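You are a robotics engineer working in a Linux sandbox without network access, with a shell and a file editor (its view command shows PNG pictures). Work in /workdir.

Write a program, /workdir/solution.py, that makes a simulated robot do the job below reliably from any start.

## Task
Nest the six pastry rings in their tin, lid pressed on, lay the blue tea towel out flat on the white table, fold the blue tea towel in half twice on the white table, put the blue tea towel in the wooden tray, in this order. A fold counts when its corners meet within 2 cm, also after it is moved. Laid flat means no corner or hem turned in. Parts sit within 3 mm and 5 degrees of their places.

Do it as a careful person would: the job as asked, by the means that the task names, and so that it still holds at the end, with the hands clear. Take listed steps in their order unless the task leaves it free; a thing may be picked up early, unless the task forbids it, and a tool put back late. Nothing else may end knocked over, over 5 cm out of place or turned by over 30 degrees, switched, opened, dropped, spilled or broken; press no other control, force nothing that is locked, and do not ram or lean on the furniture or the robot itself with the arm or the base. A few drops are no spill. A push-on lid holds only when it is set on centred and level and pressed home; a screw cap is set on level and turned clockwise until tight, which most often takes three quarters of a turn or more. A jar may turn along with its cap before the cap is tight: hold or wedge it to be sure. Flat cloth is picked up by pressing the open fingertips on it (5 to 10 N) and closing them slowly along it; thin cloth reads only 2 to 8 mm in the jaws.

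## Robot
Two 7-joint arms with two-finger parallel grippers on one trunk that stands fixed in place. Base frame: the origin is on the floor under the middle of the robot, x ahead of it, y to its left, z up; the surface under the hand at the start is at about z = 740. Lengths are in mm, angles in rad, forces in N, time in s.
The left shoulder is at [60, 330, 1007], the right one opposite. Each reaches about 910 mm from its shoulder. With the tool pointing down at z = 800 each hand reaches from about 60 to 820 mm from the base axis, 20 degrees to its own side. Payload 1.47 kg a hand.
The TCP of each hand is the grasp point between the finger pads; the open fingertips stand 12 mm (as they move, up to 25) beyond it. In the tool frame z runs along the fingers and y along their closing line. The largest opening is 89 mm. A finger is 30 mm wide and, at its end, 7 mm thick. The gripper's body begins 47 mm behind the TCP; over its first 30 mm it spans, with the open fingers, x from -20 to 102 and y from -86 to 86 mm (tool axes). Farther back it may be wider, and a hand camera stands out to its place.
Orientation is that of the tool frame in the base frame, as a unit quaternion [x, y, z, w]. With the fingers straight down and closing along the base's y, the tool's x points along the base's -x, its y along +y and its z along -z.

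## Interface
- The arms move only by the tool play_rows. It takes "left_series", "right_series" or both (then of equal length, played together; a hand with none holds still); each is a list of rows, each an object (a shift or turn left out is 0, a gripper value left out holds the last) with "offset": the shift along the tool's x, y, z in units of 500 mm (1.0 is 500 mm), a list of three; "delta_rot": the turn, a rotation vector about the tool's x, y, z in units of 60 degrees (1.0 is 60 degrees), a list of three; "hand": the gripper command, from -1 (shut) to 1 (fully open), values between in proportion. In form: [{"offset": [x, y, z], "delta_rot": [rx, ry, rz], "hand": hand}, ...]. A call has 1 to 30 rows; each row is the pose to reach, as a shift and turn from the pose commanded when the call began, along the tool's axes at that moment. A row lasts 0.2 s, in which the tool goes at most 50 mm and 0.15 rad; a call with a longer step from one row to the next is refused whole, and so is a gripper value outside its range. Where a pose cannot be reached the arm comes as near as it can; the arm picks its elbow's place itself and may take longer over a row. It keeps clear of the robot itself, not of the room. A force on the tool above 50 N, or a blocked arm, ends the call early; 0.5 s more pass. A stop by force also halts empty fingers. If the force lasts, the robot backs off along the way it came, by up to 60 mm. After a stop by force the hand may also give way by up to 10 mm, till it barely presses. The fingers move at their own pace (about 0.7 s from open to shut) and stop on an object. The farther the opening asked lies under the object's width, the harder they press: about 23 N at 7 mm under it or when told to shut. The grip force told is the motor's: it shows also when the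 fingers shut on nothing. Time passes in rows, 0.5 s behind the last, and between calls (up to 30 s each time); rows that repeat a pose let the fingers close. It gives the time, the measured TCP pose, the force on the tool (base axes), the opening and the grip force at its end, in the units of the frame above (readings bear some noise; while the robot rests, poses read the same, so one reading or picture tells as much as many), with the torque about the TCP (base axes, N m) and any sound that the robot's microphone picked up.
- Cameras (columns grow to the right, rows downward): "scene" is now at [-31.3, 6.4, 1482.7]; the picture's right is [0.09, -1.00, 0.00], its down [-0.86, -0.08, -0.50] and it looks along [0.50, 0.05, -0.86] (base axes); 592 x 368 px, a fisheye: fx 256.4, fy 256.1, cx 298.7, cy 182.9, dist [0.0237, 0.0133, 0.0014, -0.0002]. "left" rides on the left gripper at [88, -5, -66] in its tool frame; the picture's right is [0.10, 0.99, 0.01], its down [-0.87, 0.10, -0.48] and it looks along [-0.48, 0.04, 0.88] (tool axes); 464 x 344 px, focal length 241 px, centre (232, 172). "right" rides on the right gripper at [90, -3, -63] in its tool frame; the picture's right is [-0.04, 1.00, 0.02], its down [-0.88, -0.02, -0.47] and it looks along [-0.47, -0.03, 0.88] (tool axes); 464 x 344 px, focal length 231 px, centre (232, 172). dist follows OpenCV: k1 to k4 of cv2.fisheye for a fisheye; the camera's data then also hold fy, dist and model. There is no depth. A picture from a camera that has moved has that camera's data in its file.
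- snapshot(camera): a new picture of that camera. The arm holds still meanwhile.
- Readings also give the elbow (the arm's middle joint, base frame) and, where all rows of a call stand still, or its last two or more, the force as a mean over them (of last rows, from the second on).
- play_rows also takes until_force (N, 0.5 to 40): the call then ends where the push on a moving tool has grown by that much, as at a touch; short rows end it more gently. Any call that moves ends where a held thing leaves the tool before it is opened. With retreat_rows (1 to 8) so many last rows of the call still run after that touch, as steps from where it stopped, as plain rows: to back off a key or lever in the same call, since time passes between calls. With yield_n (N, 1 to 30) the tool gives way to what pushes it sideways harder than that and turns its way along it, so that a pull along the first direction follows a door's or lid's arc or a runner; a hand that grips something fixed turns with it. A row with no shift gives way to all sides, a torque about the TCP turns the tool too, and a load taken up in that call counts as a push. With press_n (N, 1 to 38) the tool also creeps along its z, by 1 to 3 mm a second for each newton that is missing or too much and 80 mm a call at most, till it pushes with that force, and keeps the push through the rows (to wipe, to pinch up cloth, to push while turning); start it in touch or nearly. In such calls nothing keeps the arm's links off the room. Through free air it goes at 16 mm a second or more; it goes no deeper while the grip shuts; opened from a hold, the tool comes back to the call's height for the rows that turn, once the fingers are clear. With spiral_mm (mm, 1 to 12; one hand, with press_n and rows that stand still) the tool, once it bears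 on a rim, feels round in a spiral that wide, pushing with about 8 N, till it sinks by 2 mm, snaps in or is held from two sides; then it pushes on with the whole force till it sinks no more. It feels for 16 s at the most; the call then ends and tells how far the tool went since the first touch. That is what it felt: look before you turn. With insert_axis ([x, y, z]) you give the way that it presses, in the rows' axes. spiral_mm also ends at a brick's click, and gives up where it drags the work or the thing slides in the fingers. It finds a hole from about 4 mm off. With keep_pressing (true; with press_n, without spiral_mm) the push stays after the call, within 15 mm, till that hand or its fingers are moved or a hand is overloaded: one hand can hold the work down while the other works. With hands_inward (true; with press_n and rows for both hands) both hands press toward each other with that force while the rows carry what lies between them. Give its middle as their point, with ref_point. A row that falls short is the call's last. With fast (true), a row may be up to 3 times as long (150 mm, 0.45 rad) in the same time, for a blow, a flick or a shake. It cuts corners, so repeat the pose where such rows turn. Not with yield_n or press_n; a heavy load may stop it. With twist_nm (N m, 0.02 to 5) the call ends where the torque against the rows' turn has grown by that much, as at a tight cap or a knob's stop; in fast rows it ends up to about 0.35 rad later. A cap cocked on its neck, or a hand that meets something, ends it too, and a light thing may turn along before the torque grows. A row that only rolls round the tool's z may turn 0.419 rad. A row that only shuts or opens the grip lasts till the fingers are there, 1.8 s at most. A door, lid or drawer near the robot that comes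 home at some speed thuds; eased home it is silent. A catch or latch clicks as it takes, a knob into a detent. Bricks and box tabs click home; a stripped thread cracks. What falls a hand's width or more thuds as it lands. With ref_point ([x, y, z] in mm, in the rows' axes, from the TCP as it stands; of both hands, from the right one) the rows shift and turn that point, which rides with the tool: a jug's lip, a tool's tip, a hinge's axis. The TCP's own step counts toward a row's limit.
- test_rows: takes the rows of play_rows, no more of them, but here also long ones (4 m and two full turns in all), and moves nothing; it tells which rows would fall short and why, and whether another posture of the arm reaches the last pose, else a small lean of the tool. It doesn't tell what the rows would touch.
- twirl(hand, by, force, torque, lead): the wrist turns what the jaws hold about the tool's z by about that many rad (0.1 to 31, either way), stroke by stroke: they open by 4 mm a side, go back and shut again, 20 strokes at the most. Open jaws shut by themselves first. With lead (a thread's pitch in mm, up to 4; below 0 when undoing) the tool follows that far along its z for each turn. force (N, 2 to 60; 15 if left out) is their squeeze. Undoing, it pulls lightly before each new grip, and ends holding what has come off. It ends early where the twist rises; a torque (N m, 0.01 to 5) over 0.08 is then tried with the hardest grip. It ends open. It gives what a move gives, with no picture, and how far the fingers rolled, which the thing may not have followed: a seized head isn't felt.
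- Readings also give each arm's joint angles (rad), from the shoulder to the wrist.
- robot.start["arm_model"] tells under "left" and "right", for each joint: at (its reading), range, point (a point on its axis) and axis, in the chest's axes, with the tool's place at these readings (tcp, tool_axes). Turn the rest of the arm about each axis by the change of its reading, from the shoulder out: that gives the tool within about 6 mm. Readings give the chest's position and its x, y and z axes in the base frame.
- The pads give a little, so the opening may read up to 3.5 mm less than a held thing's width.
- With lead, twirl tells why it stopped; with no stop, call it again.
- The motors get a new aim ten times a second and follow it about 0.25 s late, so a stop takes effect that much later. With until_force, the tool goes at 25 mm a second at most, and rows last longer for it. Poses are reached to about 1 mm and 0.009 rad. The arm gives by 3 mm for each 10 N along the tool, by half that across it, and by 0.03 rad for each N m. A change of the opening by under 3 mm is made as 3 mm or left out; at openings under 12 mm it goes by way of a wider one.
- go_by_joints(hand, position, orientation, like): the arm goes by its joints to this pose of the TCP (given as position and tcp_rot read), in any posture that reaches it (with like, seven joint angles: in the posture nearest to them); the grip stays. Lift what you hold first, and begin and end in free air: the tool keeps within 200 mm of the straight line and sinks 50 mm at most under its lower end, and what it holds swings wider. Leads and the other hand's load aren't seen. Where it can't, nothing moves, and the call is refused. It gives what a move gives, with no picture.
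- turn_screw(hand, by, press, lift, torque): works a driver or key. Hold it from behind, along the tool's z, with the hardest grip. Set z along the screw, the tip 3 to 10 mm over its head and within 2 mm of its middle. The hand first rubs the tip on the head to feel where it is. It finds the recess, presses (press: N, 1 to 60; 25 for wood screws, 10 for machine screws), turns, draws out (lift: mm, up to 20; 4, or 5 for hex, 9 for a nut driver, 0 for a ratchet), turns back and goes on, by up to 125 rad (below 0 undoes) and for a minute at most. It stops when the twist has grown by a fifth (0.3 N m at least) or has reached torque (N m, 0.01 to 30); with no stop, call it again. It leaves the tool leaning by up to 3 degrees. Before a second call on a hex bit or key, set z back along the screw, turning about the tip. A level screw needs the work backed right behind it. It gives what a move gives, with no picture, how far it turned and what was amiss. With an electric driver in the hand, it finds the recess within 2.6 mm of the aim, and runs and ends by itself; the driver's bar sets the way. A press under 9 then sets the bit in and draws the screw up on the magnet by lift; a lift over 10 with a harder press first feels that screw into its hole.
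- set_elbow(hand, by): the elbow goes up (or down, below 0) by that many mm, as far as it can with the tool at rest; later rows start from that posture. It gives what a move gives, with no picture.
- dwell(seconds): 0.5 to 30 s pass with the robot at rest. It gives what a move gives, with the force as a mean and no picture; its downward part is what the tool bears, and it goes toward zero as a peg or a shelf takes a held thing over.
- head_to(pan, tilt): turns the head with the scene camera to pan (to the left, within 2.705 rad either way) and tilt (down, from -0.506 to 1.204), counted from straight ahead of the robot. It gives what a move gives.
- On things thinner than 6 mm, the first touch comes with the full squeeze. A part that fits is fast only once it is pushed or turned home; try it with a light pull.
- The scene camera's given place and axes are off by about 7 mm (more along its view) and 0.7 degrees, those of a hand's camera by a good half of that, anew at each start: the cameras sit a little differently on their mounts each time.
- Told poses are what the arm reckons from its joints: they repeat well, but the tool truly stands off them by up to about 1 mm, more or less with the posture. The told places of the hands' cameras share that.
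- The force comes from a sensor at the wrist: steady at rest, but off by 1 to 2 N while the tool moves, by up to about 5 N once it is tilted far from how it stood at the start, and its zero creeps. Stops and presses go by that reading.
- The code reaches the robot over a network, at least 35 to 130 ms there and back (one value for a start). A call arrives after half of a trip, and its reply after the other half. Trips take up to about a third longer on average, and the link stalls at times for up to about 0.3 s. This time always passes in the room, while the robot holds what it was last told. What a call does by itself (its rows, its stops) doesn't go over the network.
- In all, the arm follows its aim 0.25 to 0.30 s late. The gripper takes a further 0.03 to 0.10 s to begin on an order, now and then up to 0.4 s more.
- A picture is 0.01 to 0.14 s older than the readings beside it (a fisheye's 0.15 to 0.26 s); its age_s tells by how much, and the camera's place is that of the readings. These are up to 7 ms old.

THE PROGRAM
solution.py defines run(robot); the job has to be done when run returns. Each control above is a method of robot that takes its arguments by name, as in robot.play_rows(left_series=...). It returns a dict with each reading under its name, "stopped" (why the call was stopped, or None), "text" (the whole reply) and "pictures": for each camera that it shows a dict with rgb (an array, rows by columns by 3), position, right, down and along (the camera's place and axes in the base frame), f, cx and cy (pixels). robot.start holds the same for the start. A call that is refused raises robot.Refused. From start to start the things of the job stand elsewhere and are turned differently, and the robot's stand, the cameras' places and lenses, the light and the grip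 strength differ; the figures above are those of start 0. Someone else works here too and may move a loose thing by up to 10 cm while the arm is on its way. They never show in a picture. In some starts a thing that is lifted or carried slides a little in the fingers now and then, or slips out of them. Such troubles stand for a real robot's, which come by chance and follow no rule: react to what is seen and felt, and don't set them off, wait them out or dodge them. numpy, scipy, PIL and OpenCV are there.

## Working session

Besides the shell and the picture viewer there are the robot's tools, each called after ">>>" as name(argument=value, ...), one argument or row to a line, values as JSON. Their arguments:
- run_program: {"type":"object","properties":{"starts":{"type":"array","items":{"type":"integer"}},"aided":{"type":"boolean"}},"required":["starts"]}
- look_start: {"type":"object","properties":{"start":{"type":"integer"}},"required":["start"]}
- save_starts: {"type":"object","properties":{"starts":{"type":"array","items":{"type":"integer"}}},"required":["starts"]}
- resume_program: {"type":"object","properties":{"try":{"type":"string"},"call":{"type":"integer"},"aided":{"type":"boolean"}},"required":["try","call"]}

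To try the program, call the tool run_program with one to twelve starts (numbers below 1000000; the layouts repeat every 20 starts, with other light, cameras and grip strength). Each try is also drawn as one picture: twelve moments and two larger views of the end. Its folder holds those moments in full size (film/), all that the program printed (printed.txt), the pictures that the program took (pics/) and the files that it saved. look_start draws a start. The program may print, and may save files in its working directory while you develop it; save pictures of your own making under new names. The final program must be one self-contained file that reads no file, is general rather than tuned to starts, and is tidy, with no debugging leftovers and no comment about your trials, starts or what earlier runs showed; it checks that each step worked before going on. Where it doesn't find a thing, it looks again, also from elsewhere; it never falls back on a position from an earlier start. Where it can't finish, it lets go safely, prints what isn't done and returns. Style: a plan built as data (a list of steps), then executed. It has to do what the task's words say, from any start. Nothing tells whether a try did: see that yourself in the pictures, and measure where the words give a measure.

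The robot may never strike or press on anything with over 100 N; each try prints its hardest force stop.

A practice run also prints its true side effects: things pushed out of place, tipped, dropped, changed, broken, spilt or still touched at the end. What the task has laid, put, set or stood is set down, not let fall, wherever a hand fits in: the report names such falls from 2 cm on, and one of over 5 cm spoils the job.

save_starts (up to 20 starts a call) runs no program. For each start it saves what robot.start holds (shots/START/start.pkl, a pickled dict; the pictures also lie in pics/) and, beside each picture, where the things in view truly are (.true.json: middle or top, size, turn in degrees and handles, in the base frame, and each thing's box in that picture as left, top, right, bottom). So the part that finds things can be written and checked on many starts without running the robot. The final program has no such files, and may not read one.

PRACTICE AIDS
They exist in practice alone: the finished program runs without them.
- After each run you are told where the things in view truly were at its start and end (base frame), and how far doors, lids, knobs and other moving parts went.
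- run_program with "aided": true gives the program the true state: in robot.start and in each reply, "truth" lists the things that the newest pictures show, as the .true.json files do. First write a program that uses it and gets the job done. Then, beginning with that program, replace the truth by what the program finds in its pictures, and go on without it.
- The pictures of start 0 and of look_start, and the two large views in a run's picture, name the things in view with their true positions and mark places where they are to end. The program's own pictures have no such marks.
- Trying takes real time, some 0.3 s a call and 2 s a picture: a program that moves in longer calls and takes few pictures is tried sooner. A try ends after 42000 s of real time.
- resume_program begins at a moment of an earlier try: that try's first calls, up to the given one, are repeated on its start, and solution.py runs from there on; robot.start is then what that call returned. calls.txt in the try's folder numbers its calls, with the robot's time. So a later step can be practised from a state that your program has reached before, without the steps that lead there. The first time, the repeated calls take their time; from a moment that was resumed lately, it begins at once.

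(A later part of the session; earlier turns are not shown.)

```bash
cd /workdir && cat src/72_towel.py
```

```text
class TowelWork:
    """Spreads the towel in the lane between the tin and the tray, folds it and puts it away."""

    def __init__(self, bench):
        self.bench, self.rig, self.hands = bench, bench.rig, Hands(bench)
        self.tried = []  # the tips at which the towel, as it lies, did not come up

    @property
    def lane(self):
        """The frame of the free lane: from the front edge, along its middle."""
        bench = self.bench
        left = bench.table.local(bench.tin.centre)[1] - LID_RADIUS
        right = bench.table.local(bench.tray.place(rectangle(TRAY_SIZE)))[:, 1].max()
        return Frame(bench.table.place((0, max((left + right) / 2, left - TOWEL_WIDTH / 2 - 55))), bench.table.yaw)

    def abreast(self, depth, height, span, turns=(1, 1), lean=0.0, swing=0.0, tilts=(0.0, 0.0)):
        """Both hands side by side over the lane.

        turns: each wrist's outward turn, in right angles. lean: the fingers point ahead by this much.
        swing: the pair is turned about its middle. tilts: each hand's fingers point inward by this much.
        """
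        line = Frame(self.lane.place((depth, 0)), self.lane.yaw + swing)
        return {hand: self.hands.spot(hand, line.place((0, SIDE[hand] * span / 2)), height,
                                      line.yaw + SIDE[hand] * turned * np.pi / 2, (lean, -SIDE[hand] * inward) @ line.axes)
                for hand, turned, inward in zip(HANDS, turns, tilts)}

    # Looking

    def border(self, views, centre=None, half=380.0, cell=1.5, height=3.0):
        grid = Grid.around(self.lane.place((250, 0)) if centre is None else centre, half, cell)
        return outline(towel_mask(views, grid, self.bench.z + height, self.bench.table), grid)

    def look_down(self, hand, xy, height, yaw):
        """A picture of a place from a hand that stands this high."""
        self.hands.carry({hand: self.hands.spot(hand, xy + (45 - 0.3 * height) * heading(yaw), height, yaw)},
                         step=45, hold=1, opening=OPEN)
        return self.rig.look(hand)

    def survey(self, depth, height):
        """Pictures from both hands over the lane."""
        self.hands.carry(self.abreast(depth, height, 250, tilts=(0.35, 0.35)), step=45, hold=1, opening=OPEN)
        return [self.rig.look(hand) for hand in HANDS]

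    def sheet(self, folds, slack=14.0):
        """The towel's outline in the lane, which has to be that of so many folds, and the pictures that show it."""
        depth, height, length, width = SHAPES[folds]
        views = self.survey(depth, height)
        sheet = fit_sheet(self.border(views), self.lane.yaw)
        if not sheet.measures(length, width, slack) or self.bench.off_tray(sheet.corners).min() < 0:
            raise Stuck("the towel does not lie " + ("squarely folded" if folds else "flat"))
        return sheet, views

    # Finding a short edge

    def room(self, xy):
        """How far a place lies from the tin, the tray and the drop in front of the table."""
        bench = self.bench
        return min(distance(xy, bench.tin.centre) - LID_RADIUS, bench.off_tray(xy), bench.table.local(xy)[0] + 15)

    def take_tip(self, hand, tip, turned):
        """Look at a tip from close by and pinch it."""
        view = self.look_down(hand, tip.place, 125, self.hands.across(hand, tip, turned))
        border = self.border([view], tip.place, 130, 1.0)
        outward = border @ -tip.inward - 3 * np.maximum(np.linalg.norm(border - tip.place, axis=1) - 30, 0)
        close = tip_at(border, int(outward.argmax()))
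        if distance(close.place, tip.place) > 55 or self.room(close.place) < ELBOW_ROOM - 7:
            raise Stuck("the towel's tip was no longer in its place")
        self.hands.scoop({hand: close}, turned, 52)

    def take_any_tip(self, middle):
        """Pinch the tip that looks most like an open corner, or else the towel's middle; gives the hand."""
        bench = self.bench
        bench.park("left")
        views = [self.look_down("right", middle + (0, 10), 360, -np.pi / 2)]
        border = self.border(views, middle)

        def strain(tip, hand):
            return max(distance(tip.place, SHOULDER[hand]) - FULL_REACH, 0) - 0.02 * SIDE[hand] * self.lane.local(tip.place)[1]

        def merit(choice):
            tip = choice[0]
            misses = sum(distance(tip.place, place) < 40 for place in self.tried)
            return (1000 * corner_likeness(views, tip, bench.z + 3) - 0.4 * self.lane.local(tip.place)[0]
                    - strain(*choice) - 150 * misses)

        choices = [(tip, min(HANDS, key=partial(strain, tip))) for tip in find_tips(border) if self.room(tip.place) > ELBOW_ROOM]
        if not choices:
            self.hands.gather({"right": (border.mean(axis=0), -np.pi / 2, (0.0, 0.0))}, 60, floor=TRAY_FLOOR + 5)
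            return "right"
        tip, hand = max(choices, key=merit)
        self.tried.append(tip.place)
        bench.park(OTHER[hand])
        self.take_tip(hand, tip, 0)
        return hand

    def take_lowest_corner(self, hand):
        """Draw the lowest corner of the hanging towel out over the table and pinch it; gives how far it hung."""
        hands, lane, holder, side = self.hands, self.lane, OTHER[hand], SIDE[hand]

        def held(across, height):
            return hands.spot(holder, lane.place((140, side * across)), height, lane.yaw - 0.4 * side)

        hands.carry({holder: [hands.spot(holder, hands.tips(holder), 130), held(60, 600)]})
        self.tried.clear()
        top, yaw = hands.tips(holder), lane.yaw + side * 1.5 * np.pi
        hands.carry({hand: hands.spot(hand, top[:2] - 250 * heading(yaw), 240, yaw, 0.55 * heading(yaw))},
                    step=45, hold=2, opening=OPEN)
        plane = Grid((-160, 280), (160, 560), 3.0)
        length = plane.xy[hanging_mask(self.rig.look(hand), top, lane.axes[0], plane), 1].max(initial=300)
        hands.carry({holder: [held(140, length + 40), held(0, length - 40), held(-230, length - 215)]}, step=25)
        view = self.look_down(hand, lane.place((140, side * 90)), 250, yaw)
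        tip = farthest_tip(self.border([view], lane.place((140, side * 60)), 250), side * lane.axes[1])
        if side * lane.local(tip.place)[1] < -30 or self.room(tip.place) < ELBOW_ROOM:
            raise Stuck("the towel's lowest corner did not come to lie in the open")
        self.take_tip(hand, tip, 2)
        return length

    def lay_loose_corners(self, length, freed):
        """Spread the hands, trail the towel's loose corners onto the table behind them, and free these hands."""
        hands, lane = self.hands, self.lane

        def ridge(depth, height, span, which=HANDS):
            return {hand: hands.spot(hand, lane.place((depth, SIDE[hand] * span / 2 - 20)), height) for hand in which}

        hands.carry(ridge(90, 350, hands.span()))
        span = hands.stretch(min(length - 25, 480))
        hands.carry(together(ridge(20, 350, span), ridge(100, 270, span), ridge(350, 125, span)), step=25)
        hands.carry(ridge(340, 35, min(span - 60, 300), freed))
        hands.release(freed, 50)
        hands.carry(ridge(320, 170, 320, freed), step=45)

    def take_diagonal(self, middle):
        """Lay the towel's corners out in turn till one hand has an open one and the other the opposite one."""
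        for _ in range(5):
            keeper = self.take_any_tip(middle)
            length = self.take_lowest_corner(OTHER[keeper])
            if length > TOWEL_LENGTH + 10 and self.rig.opening(keeper) < ONE_PLEAT:
                return keeper, length
            self.lay_loose_corners(length, HANDS)
            middle = self.lane.place((200, 0))
        raise Stuck("no corner of the towel was found")

    def take_next_corner(self, hand):
        """Pinch the loose corner that shares a short edge with the other hand's."""
        lane, held = self.lane, self.hands.tips(OTHER[hand])
        view = self.look_down(hand, lane.place((150, -40 * SIDE[hand])), 250, lane.yaw + SIDE[hand] * np.pi)

        def misfit(tip):
            return abs(distance(at(tip.place, self.bench.z), held) - TOWEL_WIDTH + 45) + 100 * abs(tip.angle - np.pi / 2)

        tips = [tip for tip in find_tips(self.border([view]))
                if lane.local(tip.place)[0] < 250 and self.room(tip.place) > ELBOW_ROOM and misfit(tip) < 75]
        if not tips:
            raise Stuck("no short edge of the towel showed")
        self.take_tip(hand, min(tips, key=misfit), 1)

    def hang(self, span, limit, turns):
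        """Raise the towel by two corners and draw them apart; gives the span at which to carry it."""
        self.hands.carry(self.abreast(HANG_DEPTH, HANG, span, turns))
        return self.hands.stretch(limit)

    def hanging_width(self):
        top, plane = at(self.lane.place((HANG_DEPTH, 0)), self.bench.z + HANG), Grid((-220, 90), (220, 240), 3.0)
        return hanging_mask(self.rig.look("scene"), top, self.lane.axes[1], plane).sum(axis=0).mean() * plane.cell

    def take_short_edge(self, middle):
        """Get the towel to hang untwisted by a short edge; gives the hands' span and turns."""
        keeper, length = self.take_diagonal(middle)
        self.lay_loose_corners(length, [OTHER[keeper]])
        self.take_next_corner(OTHER[keeper])
        self.hands.carry(self.abreast(HANG_DEPTH, 220, 250, [0.5 if hand == keeper else 1 for hand in HANDS]))
        widths = {}
        for turned in (0.7, 3):
            turns = tuple(turned if hand == keeper else 1.2 for hand in HANDS)
            span = self.hang(235, 265, turns)
            widths[span, turns] = self.hanging_width()
            if widths[span, turns] > TOWEL_WIDTH - 32:
                break
        span, turns = max(widths, key=widths.get)
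        self.hands.carry(self.abreast(HANG_DEPTH, HANG, span, turns))
        return span, turns

    def take_corners(self, views, end):
        """Pinch both corners of the towel's far (1) or near (-1) end; False unless they lie open."""
        border = self.border(views)
        tips = {hand: farthest_tip(border, (end, SIDE[hand]) @ self.lane.axes) for hand in HANDS}
        if (abs(distance(tips["left"].place, tips["right"].place) - TOWEL_WIDTH + 12) > 24
                or not all(tip.square and self.room(tip.place) > ELBOW_ROOM for tip in tips.values())):
            return False
        self.hands.scoop(tips, 1, 44)
        return True

    def open_out(self):
        """Get hold of a short edge and trail the other one flat over the table."""
        self.bench.park(*HANDS)
        border = self.border([self.rig.look("scene")], half=600, cell=3.0)
        nearly_flat = cv2.contourArea(border.astype(np.float32)) > 0.8 * TOWEL_LENGTH * TOWEL_WIDTH
        if nearly_flat and self.take_corners(self.survey(120, 200), -1):
            span, turns = self.hang(265, 300, (1, 1)), (1, 1)
        else:
            span, turns = self.take_short_edge(border.mean(axis=0))
        self.hands.carry(together(*[self.abreast(depth, height, span, turns) for depth, height in
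                                    ((490, 475), (240, 360), (-30, 200), (130, 120), (130, 30))]))
        self.hands.release(HANDS, 50)
        self.hands.carry(self.abreast(130, 140, span, turns), step=45)

    # Laying out, folding and putting away

    def lay_flat(self):
        """Take the towel up by its far corners and draw it flat over the table's front edge."""
        hands = self.hands
        if not self.take_corners(self.survey(220, 200), 1):
            raise Stuck("the towel's far corners do not lie open")
        span = self.hang(265, 300, (1, 1))
        hands.carry(together(*[self.abreast(depth, height, span, (turned, turned), lean) for depth, height, turned, lean in (
            (-45, HANG, 1, 0), (-45, 420, 1, 0), (60, 370, 1, 0), (240, 180, 1, 0), (400, 50, 1.3, 0), (470, 16, 1.5, 0.4))]))
        hands.release(HANDS, 30)
        self.rig.shift(HANDS, z=35, opening=60)

    def square_up(self):
        """Press the corners flat by pairs, and draw out the shorter diagonal till the towel lies square."""
        for round_ in range(3):
            sheet, _ = self.sheet(0, 30)
            pairs = sorted(({"left": sheet.tip(index + 2), "right": sheet.tip(index)} for index in (0, 1)),
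                           key=lambda pair: distance(pair["left"].place, pair["right"].place))
            short, long = (distance(pair["left"].place, pair["right"].place) for pair in pairs)
            if round_ and long - short < 9 and sheet.flaw < 10:
                return
            if not round_ or sheet.flaw >= 10:
                self.hands.press(pairs[1])
            self.hands.press(pairs[0], pull=min(0.4 * (long - short), 9))

    def spread(self):
        self.open_out()
        self.lay_flat()
        self.square_up()

    def fold(self):
        """Lift the towel by the middles of its long edges and draw both halves over the front edge together."""
        hands, lane = self.hands, self.lane
        sheet, views = self.sheet(0)
        left, right = edge_middles(views, sheet.corners, self.bench.z + 3)
        lengthwise = bearing([-1, 1, 1, -1] @ sheet.corners)
        crease = Frame((left + right) / 2, (2 * lengthwise + bearing(left - right) - np.pi / 2) / 3)
        span, drop = distance(left, right) - 32, TOWEL_LENGTH / 2
        hands.gather({hand: (crease.place((0, SIDE[hand] * span / 2)), crease.yaw + SIDE[hand] * np.pi / 2, (0.0, 0.0))
                      for hand in HANDS}, 46)
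        held, end = partial(self.abreast, span=span - 3), drop + 75
        hands.carry({hand: shifted(self.rig.aim[hand], -2 * SIDE[hand] * crease.axes[1], drop - 20) for hand in HANDS})
        hands.carry(together(held(lane.local(crease.origin)[0], drop + 25), held(-45, drop + 25), held(-45, drop - 50),
                             held(40, drop - 75), held(end - 110, 55, lean=-0.2), held(end - 30, 25, lean=-0.5),
                             held(end, 12, lean=-0.5)), step=25)
        hands.release(HANDS, 26)
        hands.carry(together(held(end + 22, 52, lean=-0.5), held(end, 130)))

    def slide_to_edge(self, corners, across, pads, opening):
        """Slide the folded towel till the side from its last corner to its first overhangs the table; gives its corners.

        pads: for each hand, how far to the left of the towel's middle it presses, and its yaw against the towel.
        """
        hands, lane = self.hands, self.lane
        lengths = np.linalg.norm(corners[[1, 2]] - corners[[0, 3]], axis=1)
        start = Frame(corners.mean(axis=0), bearing([-1, 1, 1, -1] @ corners))
        goal = Frame(lane.place((lengths.mean() / 2 - OVERHANG - 3, across)), lane.yaw)

        def pressing(frame, height=5.0):
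            return {hand: shifted(hands.resting(hand, frame.place((0, left)), frame.yaw + yaw, (0.0, 0.0), opening), z=height)
                    for hand, (left, yaw) in pads.items()}

        hands.carry(together(pressing(start, 60), pressing(start)), opening=opening)
        self.rig.move(together(*map(pressing, (start, start, start, Frame(start.origin, goal.yaw), goal))), step=12, press_n=3)
        self.rig.shift(pads, z=60)
        corners = fit_sheet(self.border(self.survey(110, 170)), lane.yaw).corners
        for near, far, length in zip((0, 3), (1, 2), lengths):
            corners[near] = corners[far] + length * unit(corners[near] - corners[far])
        if abs(lane.local(corners[3])[0] + OVERHANG) > 12:
            raise Stuck("the towel did not slide to the table's edge")
        return corners

    def clasp_overhang(self, corner):
        """Take the overhanging left corner in the right hand; gives the place on the towel's side where it is held."""
        lane = self.lane
        place = lane.place((-FINGER_WIDTH / 2 - 4, lane.local(corner)[1]))
        self.hands.clasp("right", place, -lane.axes[1], lane.yaw - np.pi)
        return place

    def lying_end(self):
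        """The frame of the end that lies on the table below the hands: its origin is the right corner."""
        lane = self.lane
        depth, across = lane.local(self.border([self.rig.look(hand) for hand in HANDS], lane.place((100, 0)), 220, 1.0)).T
        end = (depth < depth.min() + 25) & (np.abs(across) < 70)
        side = (np.abs(depth - depth.min() - 40) < 20) & (across < 0)
        if end.sum() < 20 or not side.any():
            raise Stuck("the towel's end did not come to lie on the table")
        slope, offset = np.polyfit(across[end], depth[end], 1)
        right = np.median(across[side])
        return Frame(lane.place((offset + slope * right, right)), lane.yaw - slope)

    def fold_again(self):
        """Lift the folded towel by one side, trail the other side onto the table and lay the first back on it."""
        hands, lane = self.hands, self.lane
        pads = {hand: (135 * SIDE[hand], SIDE[hand] * np.pi / 2) for hand in HANDS}
        _, _, crease, loose = self.slide_to_edge(self.sheet(1)[0].corners, -10, pads, 50)
        edge, width = Frame(loose, bearing(crease - loose)), distance(crease, loose)
        swings = np.linspace(-np.pi / 2, 0, 6)
        hands.carry(together(*[self.abreast(130, 150, 290, (2.5, 1), swing=swing) for swing in swings[[2, 0]]]), step=45)
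        hands.carry({"left": hands.spot("left", crease, 100), "right": hands.spot("right", loose, 100)})
        beside = self.clasp_overhang(loose)
        hands.scoop({"left": Tip(crease, unit((-1, -1) @ edge.axes), np.pi / 2)}, 1.5, 46, 1.5)
        grips = {"left": np.array([22, width - 31]), "right": np.array([37, edge.local(beside)[0] - 3])}
        held = partial(self.abreast, span=grips["left"][1] - grips["right"][1] - 3, turns=(3, 1), tilts=(0.25, 0))
        hands.carry(together(held(130, 200, swing=swings[0]), *[held(130, 335, swing=swing) for swing in swings]), step=25)
        hands.carry(together(held(-45, 335), held(-45, 250), held(40, 225), held(325, 125)), step=25)
        end = self.lying_end()

        def over(ahead, height, lean, turns=(2.5, 1)):
            return {hand: hands.spot(hand, end.place(grips[hand] + (ahead, 0)), height, end.yaw + SIDE[hand] * turned * np.pi / 2,
                                     (lean, tilt) @ end.axes) for hand, turned, tilt in zip(HANDS, turns, (-0.25, 0))}

        hands.carry(together(over(110, 110, 0, (3, 1)), over(60, 85, 0.2), over(20, 50, 0.4)), step=15)
        hands.carry(over(0, 20, 0.5), step=10, hold=1)
        hands.release(HANDS, 30)
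        hands.carry(over(-25, 50, 0.5), opening=70)
        hands.carry(over(20, 130, 0))
        hands.press({"right": Tip(end.origin, unit((1, 1) @ end.axes), np.pi / 2)}, floor=9)

    def put_away(self):
        """Take the folded towel by its four loose corners and trail it into the tray."""
        bench, hands, lane = self.bench, self.hands, self.lane
        corners = np.roll(self.sheet(2)[0].corners, -1, axis=0)
        bench.park("left")
        corners = self.slide_to_edge(corners, 50, {"right": (0, -np.pi)}, 80)
        bench.find_tray()
        hands.carry({"right": hands.spot("right", corners.mean(axis=0), 130, lane.yaw - np.pi)}, step=45)
        self.clasp_overhang(corners[3])
        tray = bench.tray
        corner = tray.place((-TOWEL_LENGTH / 4, TOWEL_WIDTH / 4))

        def over(back, height, lean=0.0):
            place = corner + (8, -37) @ tray.axes + back * unit(tray.origin - corner)
            return hands.spot("right", place, TRAY_FLOOR + height, tray.yaw - np.pi, -lean * tray.axes[1])

        hands.carry({"right": hands.spot("right", corners.mean(axis=0), 290)}, step=20)
        hands.carry({"right": [over(235, 290), over(235, 230), over(195, 185), over(90, 80, 0.2), over(25, 42, 0.4)]}, step=20)
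        hands.carry({"right": over(0, 20, 0.5)}, step=10, hold=1)
        hands.release(["right"], 30)
        hands.carry({"right": shifted(over(0, 50, 0.5), 25 * tray.axes[1])}, opening=70)
        hands.carry({"right": over(20, 110)})
        hands.press({"right": Tip(corner, unit((1, -1) @ tray.axes), np.pi / 2)}, floor=TRAY_FLOOR + 9)

    def check_put_away(self):
        tray = self.bench.tray
        view = self.look_down("right", tray.place((-20, -60)), 220, tray.yaw - np.pi / 2)
        sheet = fit_sheet(self.border([view], tray.origin, 260, height=TRAY_FLOOR + 6), tray.yaw)
        inside = (np.abs(tray.local(sheet.corners)) < np.divide(TRAY_SIZE, 2)).all()
        if not (inside and sheet.measures(TOWEL_LENGTH / 2, TOWEL_WIDTH / 2, 30)):
            raise Stuck("the towel does not lie folded in the tray")

    def let_go(self):
        """Bring what the hands still hold of the towel down in the lane, and clear them."""
        hands, rig = self.hands, self.rig

        def bring(depth, height):
            way = self.lane.place((depth, 0)) - np.mean([hands.tips(hand)[:2] for hand in hands.holding], axis=0)
            rig.move({hand: hands.spot(hand, hands.tips(hand)[:2] + way, height) for hand in hands.holding}, step=30)

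        with suppress(Stuck):
            self.bench.park(*set(HANDS) - hands.holding)
        if any(hands.tips(hand)[2] > self.bench.z + 60 for hand in hands.holding):
            bring(150, 430)
            for hand in [hand for hand in hands.holding if rig.opening(hand) < EMPTY]:
                hands.release([hand], OPEN)
                self.bench.park(hand)
            if hands.holding:
                bring(380, 65 if len(hands.holding) == 2 else 35)
        if hands.holding:
            hands.release(list(hands.holding), 50)
        self.bench.park(*HANDS)
```

```bash
cd /workdir && cat src/90_plan.py dev/z16.py dev/mkx.sh dev/mk.sh dev/mkres.sh dev/lim.py dev/y6.py dev/y_base.py
```

```text
# ---------------------------------------------------------------- the plan


@dataclass
class Step:
    """A step of the job. Its functions raise Stuck where they fail.

    check: looks whether the step's result holds; the steps without one test theirs as they go.
    """
    name: str
    work: Callable
    let_go: Callable
    tries: int
    check: Optional[Callable] = None


def make_plan(bench):
    tin, towel, park = TinWork(bench), TowelWork(bench), partial(bench.park, *HANDS)
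    return [
        Step("look over the table", bench.explore, park, 3),
        *[Step(f"nest the {name} ring", partial(tin.nest, radius), tin.let_go, 7)
          for name, radius in zip(RING_NAMES, RING_RADII)],
        Step("press the lid on", tin.close, tin.let_go, 7),
        Step("lay the towel out flat", towel.spread, towel.let_go, 10, partial(towel.sheet, 0)),
        Step("fold the towel in half", towel.fold, towel.let_go, 5, partial(towel.sheet, 1)),
        Step("fold the towel in half again", towel.fold_again, towel.let_go, 5, partial(towel.sheet, 2)),
        Step("put the towel in the tray", towel.put_away, towel.let_go, 4, towel.check_put_away),
        Step("clear the hands", park, park, 2),
    ]


def succeeds(step, action):
    try:
        if action:
            action()
    except Stuck as trouble:
        print(f"{step.name}: {trouble}")
        return False
    return True


def run(robot):
    """Work through the plan; after a failure, go on behind the last step whose result still holds."""
    plan, done = make_plan(Bench(robot)), 0
    while done < len(plan):
        step = plan[done]
        if succeeds(step, step.work) and succeeds(step, step.check):
            done += 1
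            continue
        succeeds(step, step.let_go)
        step.tries -= 1
        if not step.tries:
            print("Not done:", "; ".join(step.name for step in plan[done:-1]))
            return
        while done and not succeeds(plan[done - 1], plan[done - 1].check):
            done -= 1
    print("Done.")
def exp(b,w):
    rig,hands,lane,tray=b.rig,w.hands,w.lane,b.tray
    c=w.sheet(2)[0].corners; b.park('left')
    start=Frame(c.mean(0),bearing([-1,1,1,-1]@c)); goal=Frame(tray.place((0,115+82+45)),tray.yaw-np.pi/2)
    def pr(f,h=5): return {'right':shifted(hands.resting('right',f.origin,f.yaw-np.pi/2,(0,0),80),z=h)}
    hands.carry(together(pr(start,60),pr(start)),opening=80)
    rig.move(together(*map(pr,(start,start,start,goal))),step=12,press_n=3); rig.shift(['right'],z=60)
    hands.carry({'left':hands.spot('left',lane.place((330,0)),130,0.3*np.pi,(-0.55,-0.85))},step=45); rep('slid',('left',))
    tip=Tip(goal.place((82,0)),-goal.axes[0],np.pi)
    hands.scoop({'right':tip},2,56,4.0); rep('scooped',('left',))
    def over(y,height,lean=0.0):
        return hands.spot("right", tray.place((0,y)), TRAY_FLOOR + height, tray.yaw - np.pi, -lean * tray.axes[1])
    for p in ((180,85,0.2),(130,90,0.2),(80,85,0.2),(30,70,0.2),(-15,50,0.3),(-45,18,0.4)):
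        hands.carry({"right": over(*p)},step=15); rep('trail',('left',))
    hands.release(['right'],30)
    rig.shift(['right'],z=35,opening=60); rep('up',('right','left'))
    b.park('left')
    b.travel({"right": reaching("right", tray.place((0, 30)), b.z + 230, tray.yaw - np.pi / 2)},opening=OPEN); rep('end',('right',))
#!/bin/bash
# mkx.sh "rundirs" experiment.py... : solution that loads the matching state and calls exp(b,w)
cd /workdir
S=$(for d in $1; do grep -h '^STATE' $d/log.txt | tail -1 | cut -d' ' -f3-; done | paste -sd,)
cat > dev/yr.py <<F
def run(robot):
    begin(robot); b=Bench(robot); w=TowelWork(b); snap(b.rig,'scene','first'); t=TRUTH['linen tray']['top']
    load_state(b,min([$S],key=lambda s:distance(s['tray'][0],t[:2]))); save_state(b)
    global rep
    def rep(tag,cams=('scene',)):
        vs=[snap(b.rig,cam,tag.replace(' ','')) for cam in cams]; c=np.array(TRUTH['blue tea towel']['own_corners'],float); c=np.c_[w.lane.local(c),c[:,2]-b.z]
        print(tag,'#%d s%d'%(STATE['calls'],STATE['n']),' '.join('%d,%d,%d'%tuple(p) for p in c.round()),'/'.join('%.1f'%b.rig.opening(h) for h in HANDS if b.rig.opening(h)<20)); return c
    try: exp(b,w)
    except Stuck as e: log('STUCK',e); print('STUCK',e); rep('stuck')
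F
shift
bash dev/mk.sh dev/y_base.py "$@" dev/yr.py
#!/bin/bash
# usage: mk.sh experiment.py  -> solution.py = src + helpers + experiment
cd /workdir; cat src/*.py dev/x_base.py "$@" > solution.py; python3 -m py_compile solution.py
#!/bin/bash
# mkres.sh rundir first last : solution that loads the state of that run and does cloth stages first..last
cd /workdir
S=$(grep -h '^STATE' $1/log.txt | tail -1 | cut -d' ' -f3-)
cat > dev/yr.py <<F
def run(robot):
    begin(robot); b=Bench(robot); w=TowelWork(b); load_state(b,$S); save_state(b)
    try:
        for n,f in list(enumerate((w.open_out,lambda:(w.lay_flat(),w.square_up()),w.fold,w.fold_again,w.put_away,w.check_put_away)))[$2:$3+1]:
            f(); snap(b.rig,'scene','after%d'%n); towel('after%d call %d'%(n,STATE['calls']))
    except Stuck as e: log('STUCK',e); print('STUCK',e); snap(b.rig,'scene','stuck'); towel('stuck')
F
bash dev/mk.sh dev/y_base.py dev/yr.py
LIMIT_MIN=25
# full plan with logging and a wall-clock limit
T0=time.time(); LIMIT=LIMIT_MIN*60
_succ=succeeds; _mk=make_plan; B=[]
class TimeUp(Exception): pass
def make_plan(b): B.append(b); return _mk(b)
def succeeds(step,action):
    b=B[0]
    if action is step.work:
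        if time.time()-T0>LIMIT and 'flat' in step.name: raise TimeUp
        if 'flat' in step.name and len(B)==1: B.append(0); save_state(b)
        log('STEP',step.name,'call',STATE['calls'],'min %.0f'%((time.time()-T0)/60))
    try:
        if action: action()
    except Stuck as e:
        log('STUCK',e); print(step.name+':',str(e)[-70:]); return False
    return True
def _after(name,cams):
    f=getattr(TowelWork,name)
    def w(self,*a):
        r=f(self,*a)
        for c in cams: snap(self.rig,c,'after_'+name)
        towel(name); return r
    setattr(TowelWork,name,w)
_after('hang',('scene',)); _after('lay_flat',HANDS)
_run=run
def run(robot):
    try: _run(robot)
    except TimeUp: print('time up')
import inspect as _insp, traceback
def _fmt(x):
    if isinstance(x,Part): return 'Part(%s r%.0f %.2f)'%(r1(x.centre),x.radius,x.score)
    if isinstance(x,Tip): return 'Tip(%s to%.0f a%.2f)'%(r1(x.place),np.degrees(bearing(x.inward)),x.angle)
    if isinstance(x,Sheet): return 'Sheet(%s sides%s flaw%.1f)'%(x.corners.astype(int).tolist(),np.linalg.norm(x.corners-np.roll(x.corners,-1,0),axis=1).astype(int).tolist(),x.flaw)
    if isinstance(x,Frame): return 'Frame(%s %.1f)'%(r1(x.origin),np.degrees(x.yaw))
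    if isinstance(x,np.ndarray): return str(r1(x)) if x.size<13 else 'array%s'%(x.shape,)
    if isinstance(x,(float,np.floating)): return '%.2f'%x
    if isinstance(x,(tuple,list)): return '('+', '.join(map(_fmt,x[:12]))+')'
    if isinstance(x,dict): return '{'+', '.join(k+':'+_fmt(v) for k,v in x.items())+'}'
    if isinstance(x,(View,Grid)) or hasattr(x,'rig'): return '.'
    return str(x)[:300]
def traced(f,name,after=None):
    def w(*a,**k):
        old=STATE['tag']; STATE['tag']=name
        try: r=f(*a,**k)
        finally: STATE['tag']=old
        log('<',name,_fmt(a),'->',_fmt(r),after(*a) if after else ''); return r
    return w
def trace(cls,*names,after=None):
    for n in names:
        if cls is None: globals()[n]=traced(globals()[n],n,after)
        else: setattr(cls,n,traced(getattr(cls,n),n,after))
def tintruth(*a):
    if 'ring tin' not in TRUTH: return ''
    c=np.array(TRUTH['ring tin']['centre'])
    return 'TRUE tin %s '%c[:2]+' '.join('%s%s/%s'%(k[:7],(np.array(t['centre'])-c).astype(int),t.get('tilt')) for k,t in TRUTH.items() if ('pastry' in k or 'lid' in k) and distance(t['centre'][:2],c[:2])<45)
trace(Bench,'touch_table','find_tray','note','calibrate',after=lambda b,*a:_fmt((b.z,b.table,b.tray,b.parts)))
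trace(TinWork,'inspect','pick','set_down','centre_ring','lower_into_tin')
trace(TinWork,'measure_nested','fetch',after=lambda t,*a:_fmt((t.tin,t.hollow))+tintruth())
trace(None,'trace_nested')
def _tw(*a):
    t=TRUTH.get('blue tea towel'); return 'TOWEL %s open %s'%(np.array(t['own_corners']).astype(int).tolist(),t['lies_open']) if t else ''
trace(TowelWork,*[n for n in vars(TowelWork) if n.startswith(('take_','open_','lay_','fold','put_','check','hang','square','sheet','slide','lying'))],after=_tw)
trace(None,'fit_sheet',after=_tw)
trace(Hands,'stretch','gather','scoop','clasp','press',after=lambda h,*a:_fmt([h.rig.opening(k) for k in HANDS]))
def save_state(b):
    log('STATE',STATE['calls'],repr(dict(z=float(b.z),table=(b.table.origin.tolist(),float(b.table.yaw)),tray=(b.tray.origin.tolist(),float(b.tray.yaw)),tin=b.tin.centre.tolist(),mount={h:m.tolist() for h,m in b.rig.mount.items()},white={h:m.tolist() for h,m in b.rig.white.items()})))
def load_state(b,s):
    b.z=s['z']; b.table=Frame(np.array(s['table'][0]),s['table'][1]); b.tray=Frame(np.array(s['tray'][0]),s['tray'][1]); b.tin=Part(np.array(s['tin']),TIN_RADIUS,1); b.rig.mount={h:np.array(m) for h,m in s['mount'].items()}; b.rig.white={h:np.array(m) for h,m in s['white'].items()}
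```

```bash
cd /workdir && cat src/10_geometry.py src/20_view.py src/34_cloth.py src/35_arms.py src/40_rig.py
```

```text
# ---------------------------------------------------------------- geometry


def unit(vector):
    return np.asarray(vector, float) / (np.linalg.norm(vector) + 1e-12)


def distance(a, b):
    return float(np.linalg.norm(np.subtract(a, b)))


def heading(angle):
    return np.stack([np.cos(angle), np.sin(angle)], axis=-1)


def bearing(vector):
    return float(np.arctan2(vector[1], vector[0]))


def wrap(angle, period=2 * np.pi):
    return (angle + period / 2) % period - period / 2


def at(xy, z):
    """Points of the plane, raised to the height z."""
    xy = np.asarray(xy, float)[..., :2]
    return np.concatenate([xy, np.broadcast_to(z, xy.shape[:-1])[..., None]], axis=-1)


def turn(vector):
    return Rotation.from_rotvec(vector).as_matrix()


def turn_vector(matrix):
    return Rotation.from_matrix(matrix).as_rotvec()


def pose(xy, z, yaw, lean=(0.0, 0.0)):
    """A tool pose: fingers down, the camera behind them looking toward yaw, then swung by lean."""
    return np.array([xy[0], xy[1], z, yaw, lean[0], lean[1]], float)


def tool_axes(tool):
    return turn([tool[5], -tool[4], 0]) @ turn([0, 0, tool[3]]) @ np.diag([-1.0, 1.0, -1.0])


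def shifted(tool, xy=(0.0, 0.0), z=0.0):
    return tool + pose(xy, z, 0.0)


def fingertip(opening):
    """How far the fingertips stand beyond the TCP: they swing on links of 55 mm."""
    return float(np.sqrt(55.0 ** 2 - (opening / 2 - 9.0) ** 2) - 30.0)


class Grid:
    """A patch of a level plane as an array: rows run along x, columns along y."""

    def __init__(self, low, high, cell):
        self.low = np.asarray(low, float)[:2]
        self.cell = cell
        self.shape = tuple(np.round((np.asarray(high)[:2] - self.low) / cell).astype(int) + 1)
        self.xy = self.place(np.moveaxis(np.indices(self.shape), 0, -1))

    @classmethod
    def around(cls, centre, half, cell):
        centre = np.asarray(centre, float)[:2]
        return cls(centre - half, centre + half, cell)

    def place(self, index):
        return self.low + np.asarray(index) * self.cell

    def index(self, xy):
        return (np.asarray(xy)[..., :2] - self.low) / self.cell

    def sample(self, values, xy):
        index = np.moveaxis(np.atleast_2d(self.index(xy)), -1, 0)
        return ndimage.map_coordinates(values.astype(np.float32), index, order=1)


# ---------------------------------------------------------------- pictures


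class View:
    """A picture with its camera; `error` is the mount's shift and turn in the camera's axes."""

    def __init__(self, picture, error=None):
        self.picture = picture
        self.rgb = picture["rgb"].astype(np.float32)
        self.usable = np.ones(self.rgb.shape[:2], np.float32)
        self.white = None
        self.correct(np.zeros(6) if error is None else error)

    def correct(self, error):
        told = np.array([self.picture[axis] for axis in ("right", "down", "along")], float)
        self.position = np.asarray(self.picture["position"], float) + error[:3] @ told
        self.axes = turn(error[3:]) @ told

    def project(self, points):
        picture = self.picture
        x, y, z = np.moveaxis((points - self.position) @ self.axes.T, -1, 0)
        if picture.get("model") == "fisheye":
            off_axis = np.hypot(x, y) + 1e-9
            angle = np.arctan2(off_axis, z)
            scale = angle * np.polyval([*picture["dist"][::-1], 1.0], angle ** 2) / off_axis
        else:
            scale = 1.0 / np.maximum(z, 1.0)
        return np.stack([picture["cx"] + picture["f"] * scale * x,
                         picture["cy"] + picture.get("fy", picture["f"]) * scale * y], axis=-1)

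    def rays(self, pixels):
        picture = self.picture
        focal = [picture["f"], picture.get("fy", picture["f"])]
        flat = (np.asarray(pixels, float) - [picture["cx"], picture["cy"]]) / focal
        if picture.get("model") == "fisheye":
            angle = bent = np.linalg.norm(flat, axis=-1, keepdims=True) + 1e-9
            for _ in range(6):
                angle = bent / np.polyval([*picture["dist"][::-1], 1.0], angle ** 2)
            flat = flat * np.tan(np.minimum(angle, 1.5)) / bent
        rays = at(flat, 1.0) @ self.axes
        return rays / np.linalg.norm(rays, axis=-1, keepdims=True)

    def on_plane(self, pixels, z):
        rays = self.rays(pixels)
        return self.position[:2] + rays[..., :2] * (z - self.position[2]) / rays[..., 2:]

    def sample(self, points, image=None):
        """Colours at a two-dimensional array of points, and which of them are in plain view."""
        pixels = self.project(points).astype(np.float32)
        values = cv2.remap(self.rgb if image is None else image, pixels, None, cv2.INTER_CUBIC,
                           borderMode=cv2.BORDER_REPLICATE)
        return values, cv2.remap(self.usable, pixels, None, cv2.INTER_LINEAR) > 0.99

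    def tints(self):
        """Images of redness and blueness against green, both zero for the table's own colour."""
        white = table_white(self) if self.white is None else self.white
        logs = np.log(cv2.GaussianBlur(self.rgb, (0, 0), 0.7) / white + 0.08).astype(np.float32)
        return logs[..., 0] - logs[..., 1], logs[..., 2] - logs[..., 1]

    def hide_gripper(self, tcp, axes, opening, margin):
        inner, tip = opening / 2, fingertip(opening)
        boxes = [((-15, 15), (inner, inner + 8), (-40, tip)),
                 ((-16, 16), (inner, inner + 13), (-40, tip - 11)),
                 ((-20, 20), (inner, inner + 36), (-70, tip - 50)),
                 ((-20, 22), (0, 86), (-70, -44))]
        for xs, ys, zs in boxes:
            spans = [(low - margin, high + margin) for low, high in (xs, ys, zs)]
            corners = np.stack(np.meshgrid(*spans), axis=-1).reshape(-1, 3)
            for side in (1, -1):
                pixels = self.project(tcp + (corners * [1, side, 1]) @ axes.T)
                cv2.fillConvexPoly(self.usable, cv2.convexHull(pixels.astype(np.int32)), 0)


def brightness(colours):
    return np.log(np.maximum(colours.mean(axis=-1), 0) + 25.0)


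def table_white(view):
    """The table's colour: that of the picture's bright, even parts."""
    light = ndimage.gaussian_filter(brightness(view.rgb), 1.5)
    even = (ndimage.maximum_filter(light, 15) - ndimage.minimum_filter(light, 15) < 0.1) & (view.usable > 0)
    even &= light > np.percentile(light, 40)
    return np.median(view.rgb[even if even.sum() > 200 else light >= np.percentile(light, 90)], axis=0)


def largest_patch(mask):
    labels, count = ndimage.label(mask)
    return labels == 1 + np.bincount(labels.ravel())[1:].argmax() if count else mask


# ---------------------------------------------------------------- the towel in pictures


@dataclass
class Tip:
    """A place where the towel's outline comes to a point."""
    place: np.ndarray
    inward: np.ndarray
    angle: float

    @property
    def square(self):
        return abs(self.angle - np.pi / 2) < 0.4


@dataclass
class Sheet:
    """A four-sided outline: its corners, counter-clockwise from the near right one, and its deepest flaw."""
    corners: np.ndarray
    flaw: float

    @property
    def sides(self):
        return np.linalg.norm(self.corners - np.roll(self.corners, -1, axis=0), axis=1)

    def tip(self, index):
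        corner = self.corners[index]
        return Tip(corner, unit(unit(self.corners[index - 1] - corner) + unit(self.corners[index - 3] - corner)), np.pi / 2)

    def measures(self, length, width, slack):
        """Whether it is a clean rectangle of this length ahead and this width across."""
        return self.flaw < slack and np.abs(self.sides - [length, width] * 2).max() < slack


def grown(mask, by, grid):
    return ndimage.distance_transform_edt(~mask) * grid.cell <= by


def dye_map(views, points):
    """How blue these points look in the nearest pictures, and which of them any picture shows."""
    dye, seen = 0.0, 0.0
    for view in views:
        red, blue = view.tints()
        values, in_view = view.sample(points, (blue - red) * (blue > -0.12))
        weight = in_view / np.linalg.norm(points - view.position, axis=-1) ** 8
        dye, seen = dye + values * weight, seen + weight
    return dye / (seen + 1e-60), seen > 0


def blue_squares(dye, grid):
    """The largest group of the towel's squares."""
    squares = dye > max(0.3, 0.55 * np.percentile(dye, 99.8))
    squares = ndimage.binary_opening(squares, iterations=int(np.ceil(1.4 / grid.cell)))
    return squares & largest_patch(grown(squares, 15, grid))


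def towel_mask(views, grid, z, table):
    """The cells of the table that the towel covers: its blue squares and the pale stripes beside them."""
    dye, seen = dye_map(views, at(grid.xy, z))
    seen &= table.local(grid.xy)[..., 0] > 0
    squares = blue_squares(dye * seen, grid)
    if squares.sum() * grid.cell ** 2 < 600:
        raise Stuck("the towel is not in sight")
    near = grown(squares, 16, grid) & seen
    around = grown(near, 25, grid) & ~near & seen
    mask = near & (dye > 0.075 + np.clip(np.median(dye[around]) if around.any() else 0, -0.03, 0.05))
    return largest_patch(ndimage.binary_fill_holes(~grown(~grown(mask, 14, grid), 14, grid)))


def hanging_mask(view, top, sideways, grid):
    """The cells of an upright plane that the towel covers; the grid runs sideways and down from a point."""
    dye = ndimage.uniform_filter(dye_map([view], top + grid.xy @ [at(sideways, 0), (0, 0, -1)])[0], 5)
    return largest_patch(ndimage.grey_closing(dye, 7) > max(0.15, 0.3 * np.percentile(dye, 99)))


def outline(mask, grid):
    """Points along a patch's border, 2 mm apart."""
    contours, _ = cv2.findContours(mask.astype(np.uint8), cv2.RETR_EXTERNAL, cv2.CHAIN_APPROX_NONE)
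    points = ndimage.gaussian_filter1d(grid.place(max(contours, key=len)[:, 0, ::-1]), 1.5, axis=0, mode="wrap")
    points = np.vstack([points, points[:1]])
    run = np.r_[0, np.cumsum(np.linalg.norm(np.diff(points, axis=0), axis=1))]
    return np.stack([np.interp(np.arange(0, run[-1], 2.0), run, axis) for axis in points.T], axis=-1)


def tip_at(border, index):
    """The tip at a point of the border; where straight edges meet there, it is their crossing."""
    sides = [border[(index + way * np.arange(8, 36)) % len(border)] for way in (1, -1)]
    middles = [side.mean(axis=0) for side in sides]
    ways = [unit(np.linspace(-1, 1, len(side)) @ side) for side in sides]
    angle = float(np.arccos(np.clip(ways[0] @ ways[1], -1, 1)))
    runs = np.linalg.lstsq(np.transpose([ways[0], -ways[1]]), middles[1] - middles[0], rcond=None)[0]
    crossing = middles[0] + runs[0] * ways[0]
    if abs(angle - np.pi / 2) < 0.35 and distance(crossing, border[index]) < 13:
        return Tip(crossing, unit(ways[0] + ways[1]), angle)
    return Tip(border[index], unit(np.mean(middles, axis=0) - border[index]), angle)


def find_tips(border):
    """The border's outward points."""
    chord = np.roll(border, -15, axis=0) - np.roll(border, 15, axis=0)
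    out = border - np.roll(border, 15, axis=0)
    sense = np.sign(cv2.contourArea(border.astype(np.float32), oriented=True))
    bulge = sense * (out[:, 0] * chord[:, 1] - out[:, 1] * chord[:, 0]) / (np.linalg.norm(chord, axis=1) + 1e-9)
    peaks = (bulge > 10) & (bulge == ndimage.maximum_filter1d(bulge, 25, mode="wrap"))
    return [tip_at(border, index) for index in np.flatnonzero(peaks)]


def farthest_tip(border, direction):
    return tip_at(border, int(np.argmax(border @ direction)))


def corner_likeness(views, tip, z):
    """How well the outline and the squares at a tip match those of an open corner, up to 1."""
    grid = Grid.around(tip.place, 90, 1.5)
    dye, _ = dye_map(views, at(grid.xy, z))
    patch = Grid((-18, -18), (54, 54), 3.0).xy.reshape(-1, 2)
    patch = patch[patch.sum(axis=1) < 75]
    bands = [np.where((patch * TOWEL_ROWS / TOWEL_LENGTH + start) % 1 < STRIPE, 0.3, 1.0) * (patch > 0) for start in (0, STRIPE)]
    models = [first[:, 0] * second[:, 1] for first in bands for second in bands]
    places = Grid.around(tip.place, 12, 3.0).xy.reshape(-1, 1, 2)
    seen = np.vstack([grid.sample(dye, Frame(places, bearing(tip.inward) - np.pi / 4 + swing).place(patch))
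                      for swing in np.linspace(-0.5, 0.5, 9)])
    return float(np.nan_to_num(1 - cdist(models, seen, "correlation")).max())


def edge_middles(views, corners, z):
    """The middles of the flat towel's left and right edges, counted off on its rows of squares."""
    starts, ways = corners[[3, 0]], corners[[2, 1]] - corners[[3, 0]]
    run = (np.arange(20 * TOWEL_ROWS) + 0.5) / (20 * TOWEL_ROWS)
    dye, _ = dye_map(views, at(np.linspace(*(starts[:, None] + run[:, None] * ways[:, None]), 64), z))
    first_square = (1 - STRIPE) / 2 * np.sign(dye[:, 1:5].mean() - dye[:, -5:-1].mean())
    wave = np.exp(2j * np.pi * (TOWEL_ROWS * run - first_square)) * (np.abs(run - 0.5) < 2 / TOWEL_ROWS)
    ahead = np.angle([strip.mean(axis=0) @ wave for strip in (dye[2:10], dye[-10:-2])]) / (2 * np.pi * TOWEL_ROWS)
    return starts + (0.5 + ahead[:, None]) * ways


def fit_sheet(border, yaw):
    """The four straight sides that fit a border, as seen looking along this yaw."""
    turned = yaw + wrap(np.radians(cv2.minAreaRect(border.astype(np.float32))[2]) - yaw, np.pi / 2)
    normals, offsets = [], []
    for outward in turned + np.pi / 2 * np.arange(-2, 2):
        side = Frame(np.zeros(2), outward)
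        out, along = side.local(border).T
        fitted = chosen = (out > out.max() - 45) & (np.abs(along - along.mean()) < 0.44 * np.ptp(along))
        if chosen.sum() < 10:
            raise Stuck("the towel does not have four sides")
        for _ in range(4):
            slope, offset = np.polyfit(along[fitted], out[fitted], 1)
            off = np.abs(out - slope * along - offset)
            fitted = chosen & (off <= np.percentile(off[chosen], 75))
        normals.append(side.place((1.0, -slope)))
        offsets.append(offset)
    corners = np.array([np.linalg.solve([normals[i], normals[i - 3]], [offsets[i], offsets[i - 3]]) for i in range(4)])
    off = np.abs(border @ np.transpose(normals) - offsets).min(axis=1)
    blunt = np.linalg.norm(border - corners[:, None], axis=-1).min(axis=1)
    return Sheet(corners, float(max(off.max(), blunt.max())))


# ---------------------------------------------------------------- what the arms can do

# A hand as balls in tool axes (x, y, z, radius): fingers, body, camera and wrist.
HAND_BALLS = np.array([(0, 0, 10, 24), (0, 0, -20, 34), (0, 42, -70, 36), (0, -42, -70, 36),
                       (0, 0, -115, 52), (0, 0, -170, 50), (0, 0, -240, 62),
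                       (95, 0, -76, 32), (62, 0, -115, 22)], float)


def clearance(tool, other):
    """The gap between two hands."""
    first, second = (hand[:3] + HAND_BALLS[:, :3] @ tool_axes(hand).T for hand in (tool, other))
    apart = np.linalg.norm(first[:, None] - second, axis=-1)
    return float((apart - HAND_BALLS[:, 3] - HAND_BALLS[:, 3:]).min())


def arm_slack(hand, tool):
    """How much farther the arm could stretch."""
    fingers = tool_axes(tool)[:, 2]
    wrist = tool[:3] - WRIST_LENGTH * fingers - at(SHOULDER[hand], SHOULDER_Z)
    crank = unit(np.cross(fingers, [-wrist[1], wrist[0], 0]))
    return ARM_LENGTH - float(np.linalg.norm(wrist - WRIST_CRANK * crank))


def tips_at(xy, z, yaw, lean=(0.0, 0.0), opening=0.0):
    """The pose that puts the middle between the fingertips at a place."""
    tool = pose(xy, z, yaw, lean)
    tool[:3] -= fingertip(opening) * tool_axes(tool)[:, 2]
    return tool


def reaching(hand, xy, z, yaw, lean=(0.0, 0.0)):
    """Like tips_at, with the fingers leaning outward as far as it takes to get there."""
    outward = unit(np.subtract(xy[:2], SHOULDER[hand]))
    tools = [tips_at(xy, z, yaw, lean + extra * outward) for extra in np.arange(0, 1.3, 0.025)]
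    return max(tools, key=lambda tool: min(arm_slack(hand, tool), 0.0))


def within_wrist(hand, xy, yaw):
    """The nearest yaw that the wrist can take at this place."""
    middle = bearing(np.subtract(xy[:2], SHOULDER[hand])) + SIDE[hand] * np.pi
    return float(np.clip(yaw, middle - WRIST_RANGE, middle + WRIST_RANGE))


def yaw_choices(hand, xy, yaw, period=np.pi):
    """The yaws that are the same to the jaws and that the wrist can take."""
    yaws = yaw + period * np.arange(-round(12 / period), round(12 / period) + 1)
    return [choice for choice in yaws if within_wrist(hand, xy, choice) == choice]


# ---------------------------------------------------------------- the robot


class Rig:
    """The robot, moved by tool poses in the base frame."""

    def __init__(self, robot):
        self.robot = robot
        self.now = robot.start
        self.mount = {}
        self.white = {}
        self.aim = {}
        for hand in HANDS:
            outward = bearing(self.position(hand)[:2] - SHOULDER[hand])
            wrist = self.now[f"{hand}_joint angles"][-1] + np.pi
            self.aim[hand] = self.measured(hand, outward + SIDE[hand] * wrist)

    def position(self, hand):
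        return np.array(self.now[f"{hand}_position"], float)

    def axes(self, hand):
        return Rotation.from_quat(self.now[f"{hand}_tcp_rot"]).as_matrix()

    def opening(self, hand):
        return float(self.now[f"{hand}_gripper_width"])

    def force(self, hand):
        return np.array(self.now[f"{hand}_contact_force"], float)

    def measured(self, hand, near_yaw=None):
        near_yaw = self.aim[hand][3] if near_yaw is None else near_yaw
        axes = self.axes(hand)
        lean = unit(axes[:2, 2]) * np.arccos(np.clip(-axes[2, 2], -1, 1))
        yaw = bearing(turn([-lean[1], lean[0], 0]) @ -axes[:, 0])
        position = self.position(hand)
        return pose(position, position[2], near_yaw + wrap(yaw - near_yaw), lean)

    def call(self, control, **arguments):
        try:
            reply = getattr(self.robot, control)(**arguments)
        except self.robot.Refused as refusal:
            raise Stuck(f"the robot refused: {refusal}") from refusal
        if "left_position" in reply:
            self.now = reply
        return reply

    def look(self, camera):
        picture = self.call("snapshot", camera=camera)["pictures"][camera]
        view = View(picture, self.mount.get(camera))
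        view.white = self.white.get(camera)
        if camera in self.mount:
            view.hide_gripper(self.position(camera), self.axes(camera), self.opening(camera), 1.5)
        return view

    def rows(self, hand, path, openings=None):
        origin, axes = self.aim[hand][:3], tool_axes(self.aim[hand])
        rows = [{"offset": ((tool[:3] - origin) @ axes / 500).tolist(),
                 "delta_rot": (turn_vector(axes.T @ tool_axes(tool)) * 3 / np.pi).tolist()}
                for tool in path]
        for row, opening in zip(rows, [] if openings is None else openings):
            row["hand"] = float(np.clip(2 * opening / OPEN - 1, -1, 1))
        return rows

    def paths(self, goals, step, hold=0):
        """Rows' poses through each hand's waypoints, at most `step` apart and in time with each other."""
        corners = np.array([np.vstack([self.aim[hand], goals[hand]]) for hand in goals])
        legs = []
        for start, end in zip(np.moveaxis(corners, 1, 0), np.moveaxis(corners, 1, 0)[1:]):
            way = np.linalg.norm((end - start).reshape(-1, 2, 3), axis=-1) / [step, 0.13]
            legs.extend(np.linspace(start, end, max(int(np.ceil(way.max() - 1e-6)), 1) + 1)[1:])
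        return dict(zip(goals, np.moveaxis(np.array(legs + legs[-1:] * hold), 1, 0)))

    def move(self, goals, step=45.0, hold=0, opening=None, **options):
        """Take the hands through their waypoints; True if nothing ended the move early."""
        paths = self.paths(goals, step, hold)
        count = len(next(iter(paths.values())))
        openings = None if opening is None else np.broadcast_to(opening, count)
        for part in np.array_split(np.arange(count), -(-count // 30)):
            series = {f"{hand}_series": self.rows(hand, path[part], None if opening is None else openings[part])
                      for hand, path in paths.items()}
            reply = self.call("play_rows", **series, **options)
            early = reply["stopped"] or "out of reach" in reply["text"]
            for hand, path in paths.items():
                reached = np.linalg.norm(path[part, :3] - self.position(hand), axis=1).argmin()
                self.aim[hand] = path[part[reached if early else -1]].copy()
                self.follow(hand, 0.0 if early else 2.5)
            if early:
                return False
        return True

    def follow(self, hand, slack):
        """Rows count from the commanded pose: where the tool is not there, count from the tool."""
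        measured = self.measured(hand)
        for part, limit in ((slice(0, 3), slack), (slice(3, 6), 0.02)):
            if distance(measured[part], self.aim[hand][part]) > limit:
                self.aim[hand][part] = measured[part]

    def relax(self, hand):
        """Bring a parked arm back to its easy posture, where it can."""
        if np.abs(np.subtract(self.now[f"{hand}_joint angles"], EASY_POSTURE)).max() > 0.6:
            with suppress(Stuck):
                self.call("go_by_joints", hand=hand, position=self.now[f"{hand}_position"],
                          orientation=self.now[f"{hand}_tcp_rot"], like=EASY_POSTURE)
                self.follow(hand, 0.0)

    def go(self, hand, *waypoints, **options):
        return self.move({hand: waypoints}, **options)

    def shift(self, hands, xy=(0.0, 0.0), z=0.0, **options):
        return self.move({hand: shifted(self.aim[hand], xy, z) for hand in hands}, **options)

    def grip(self, hands, opening):
        self.shift(hands, opening=opening)
```

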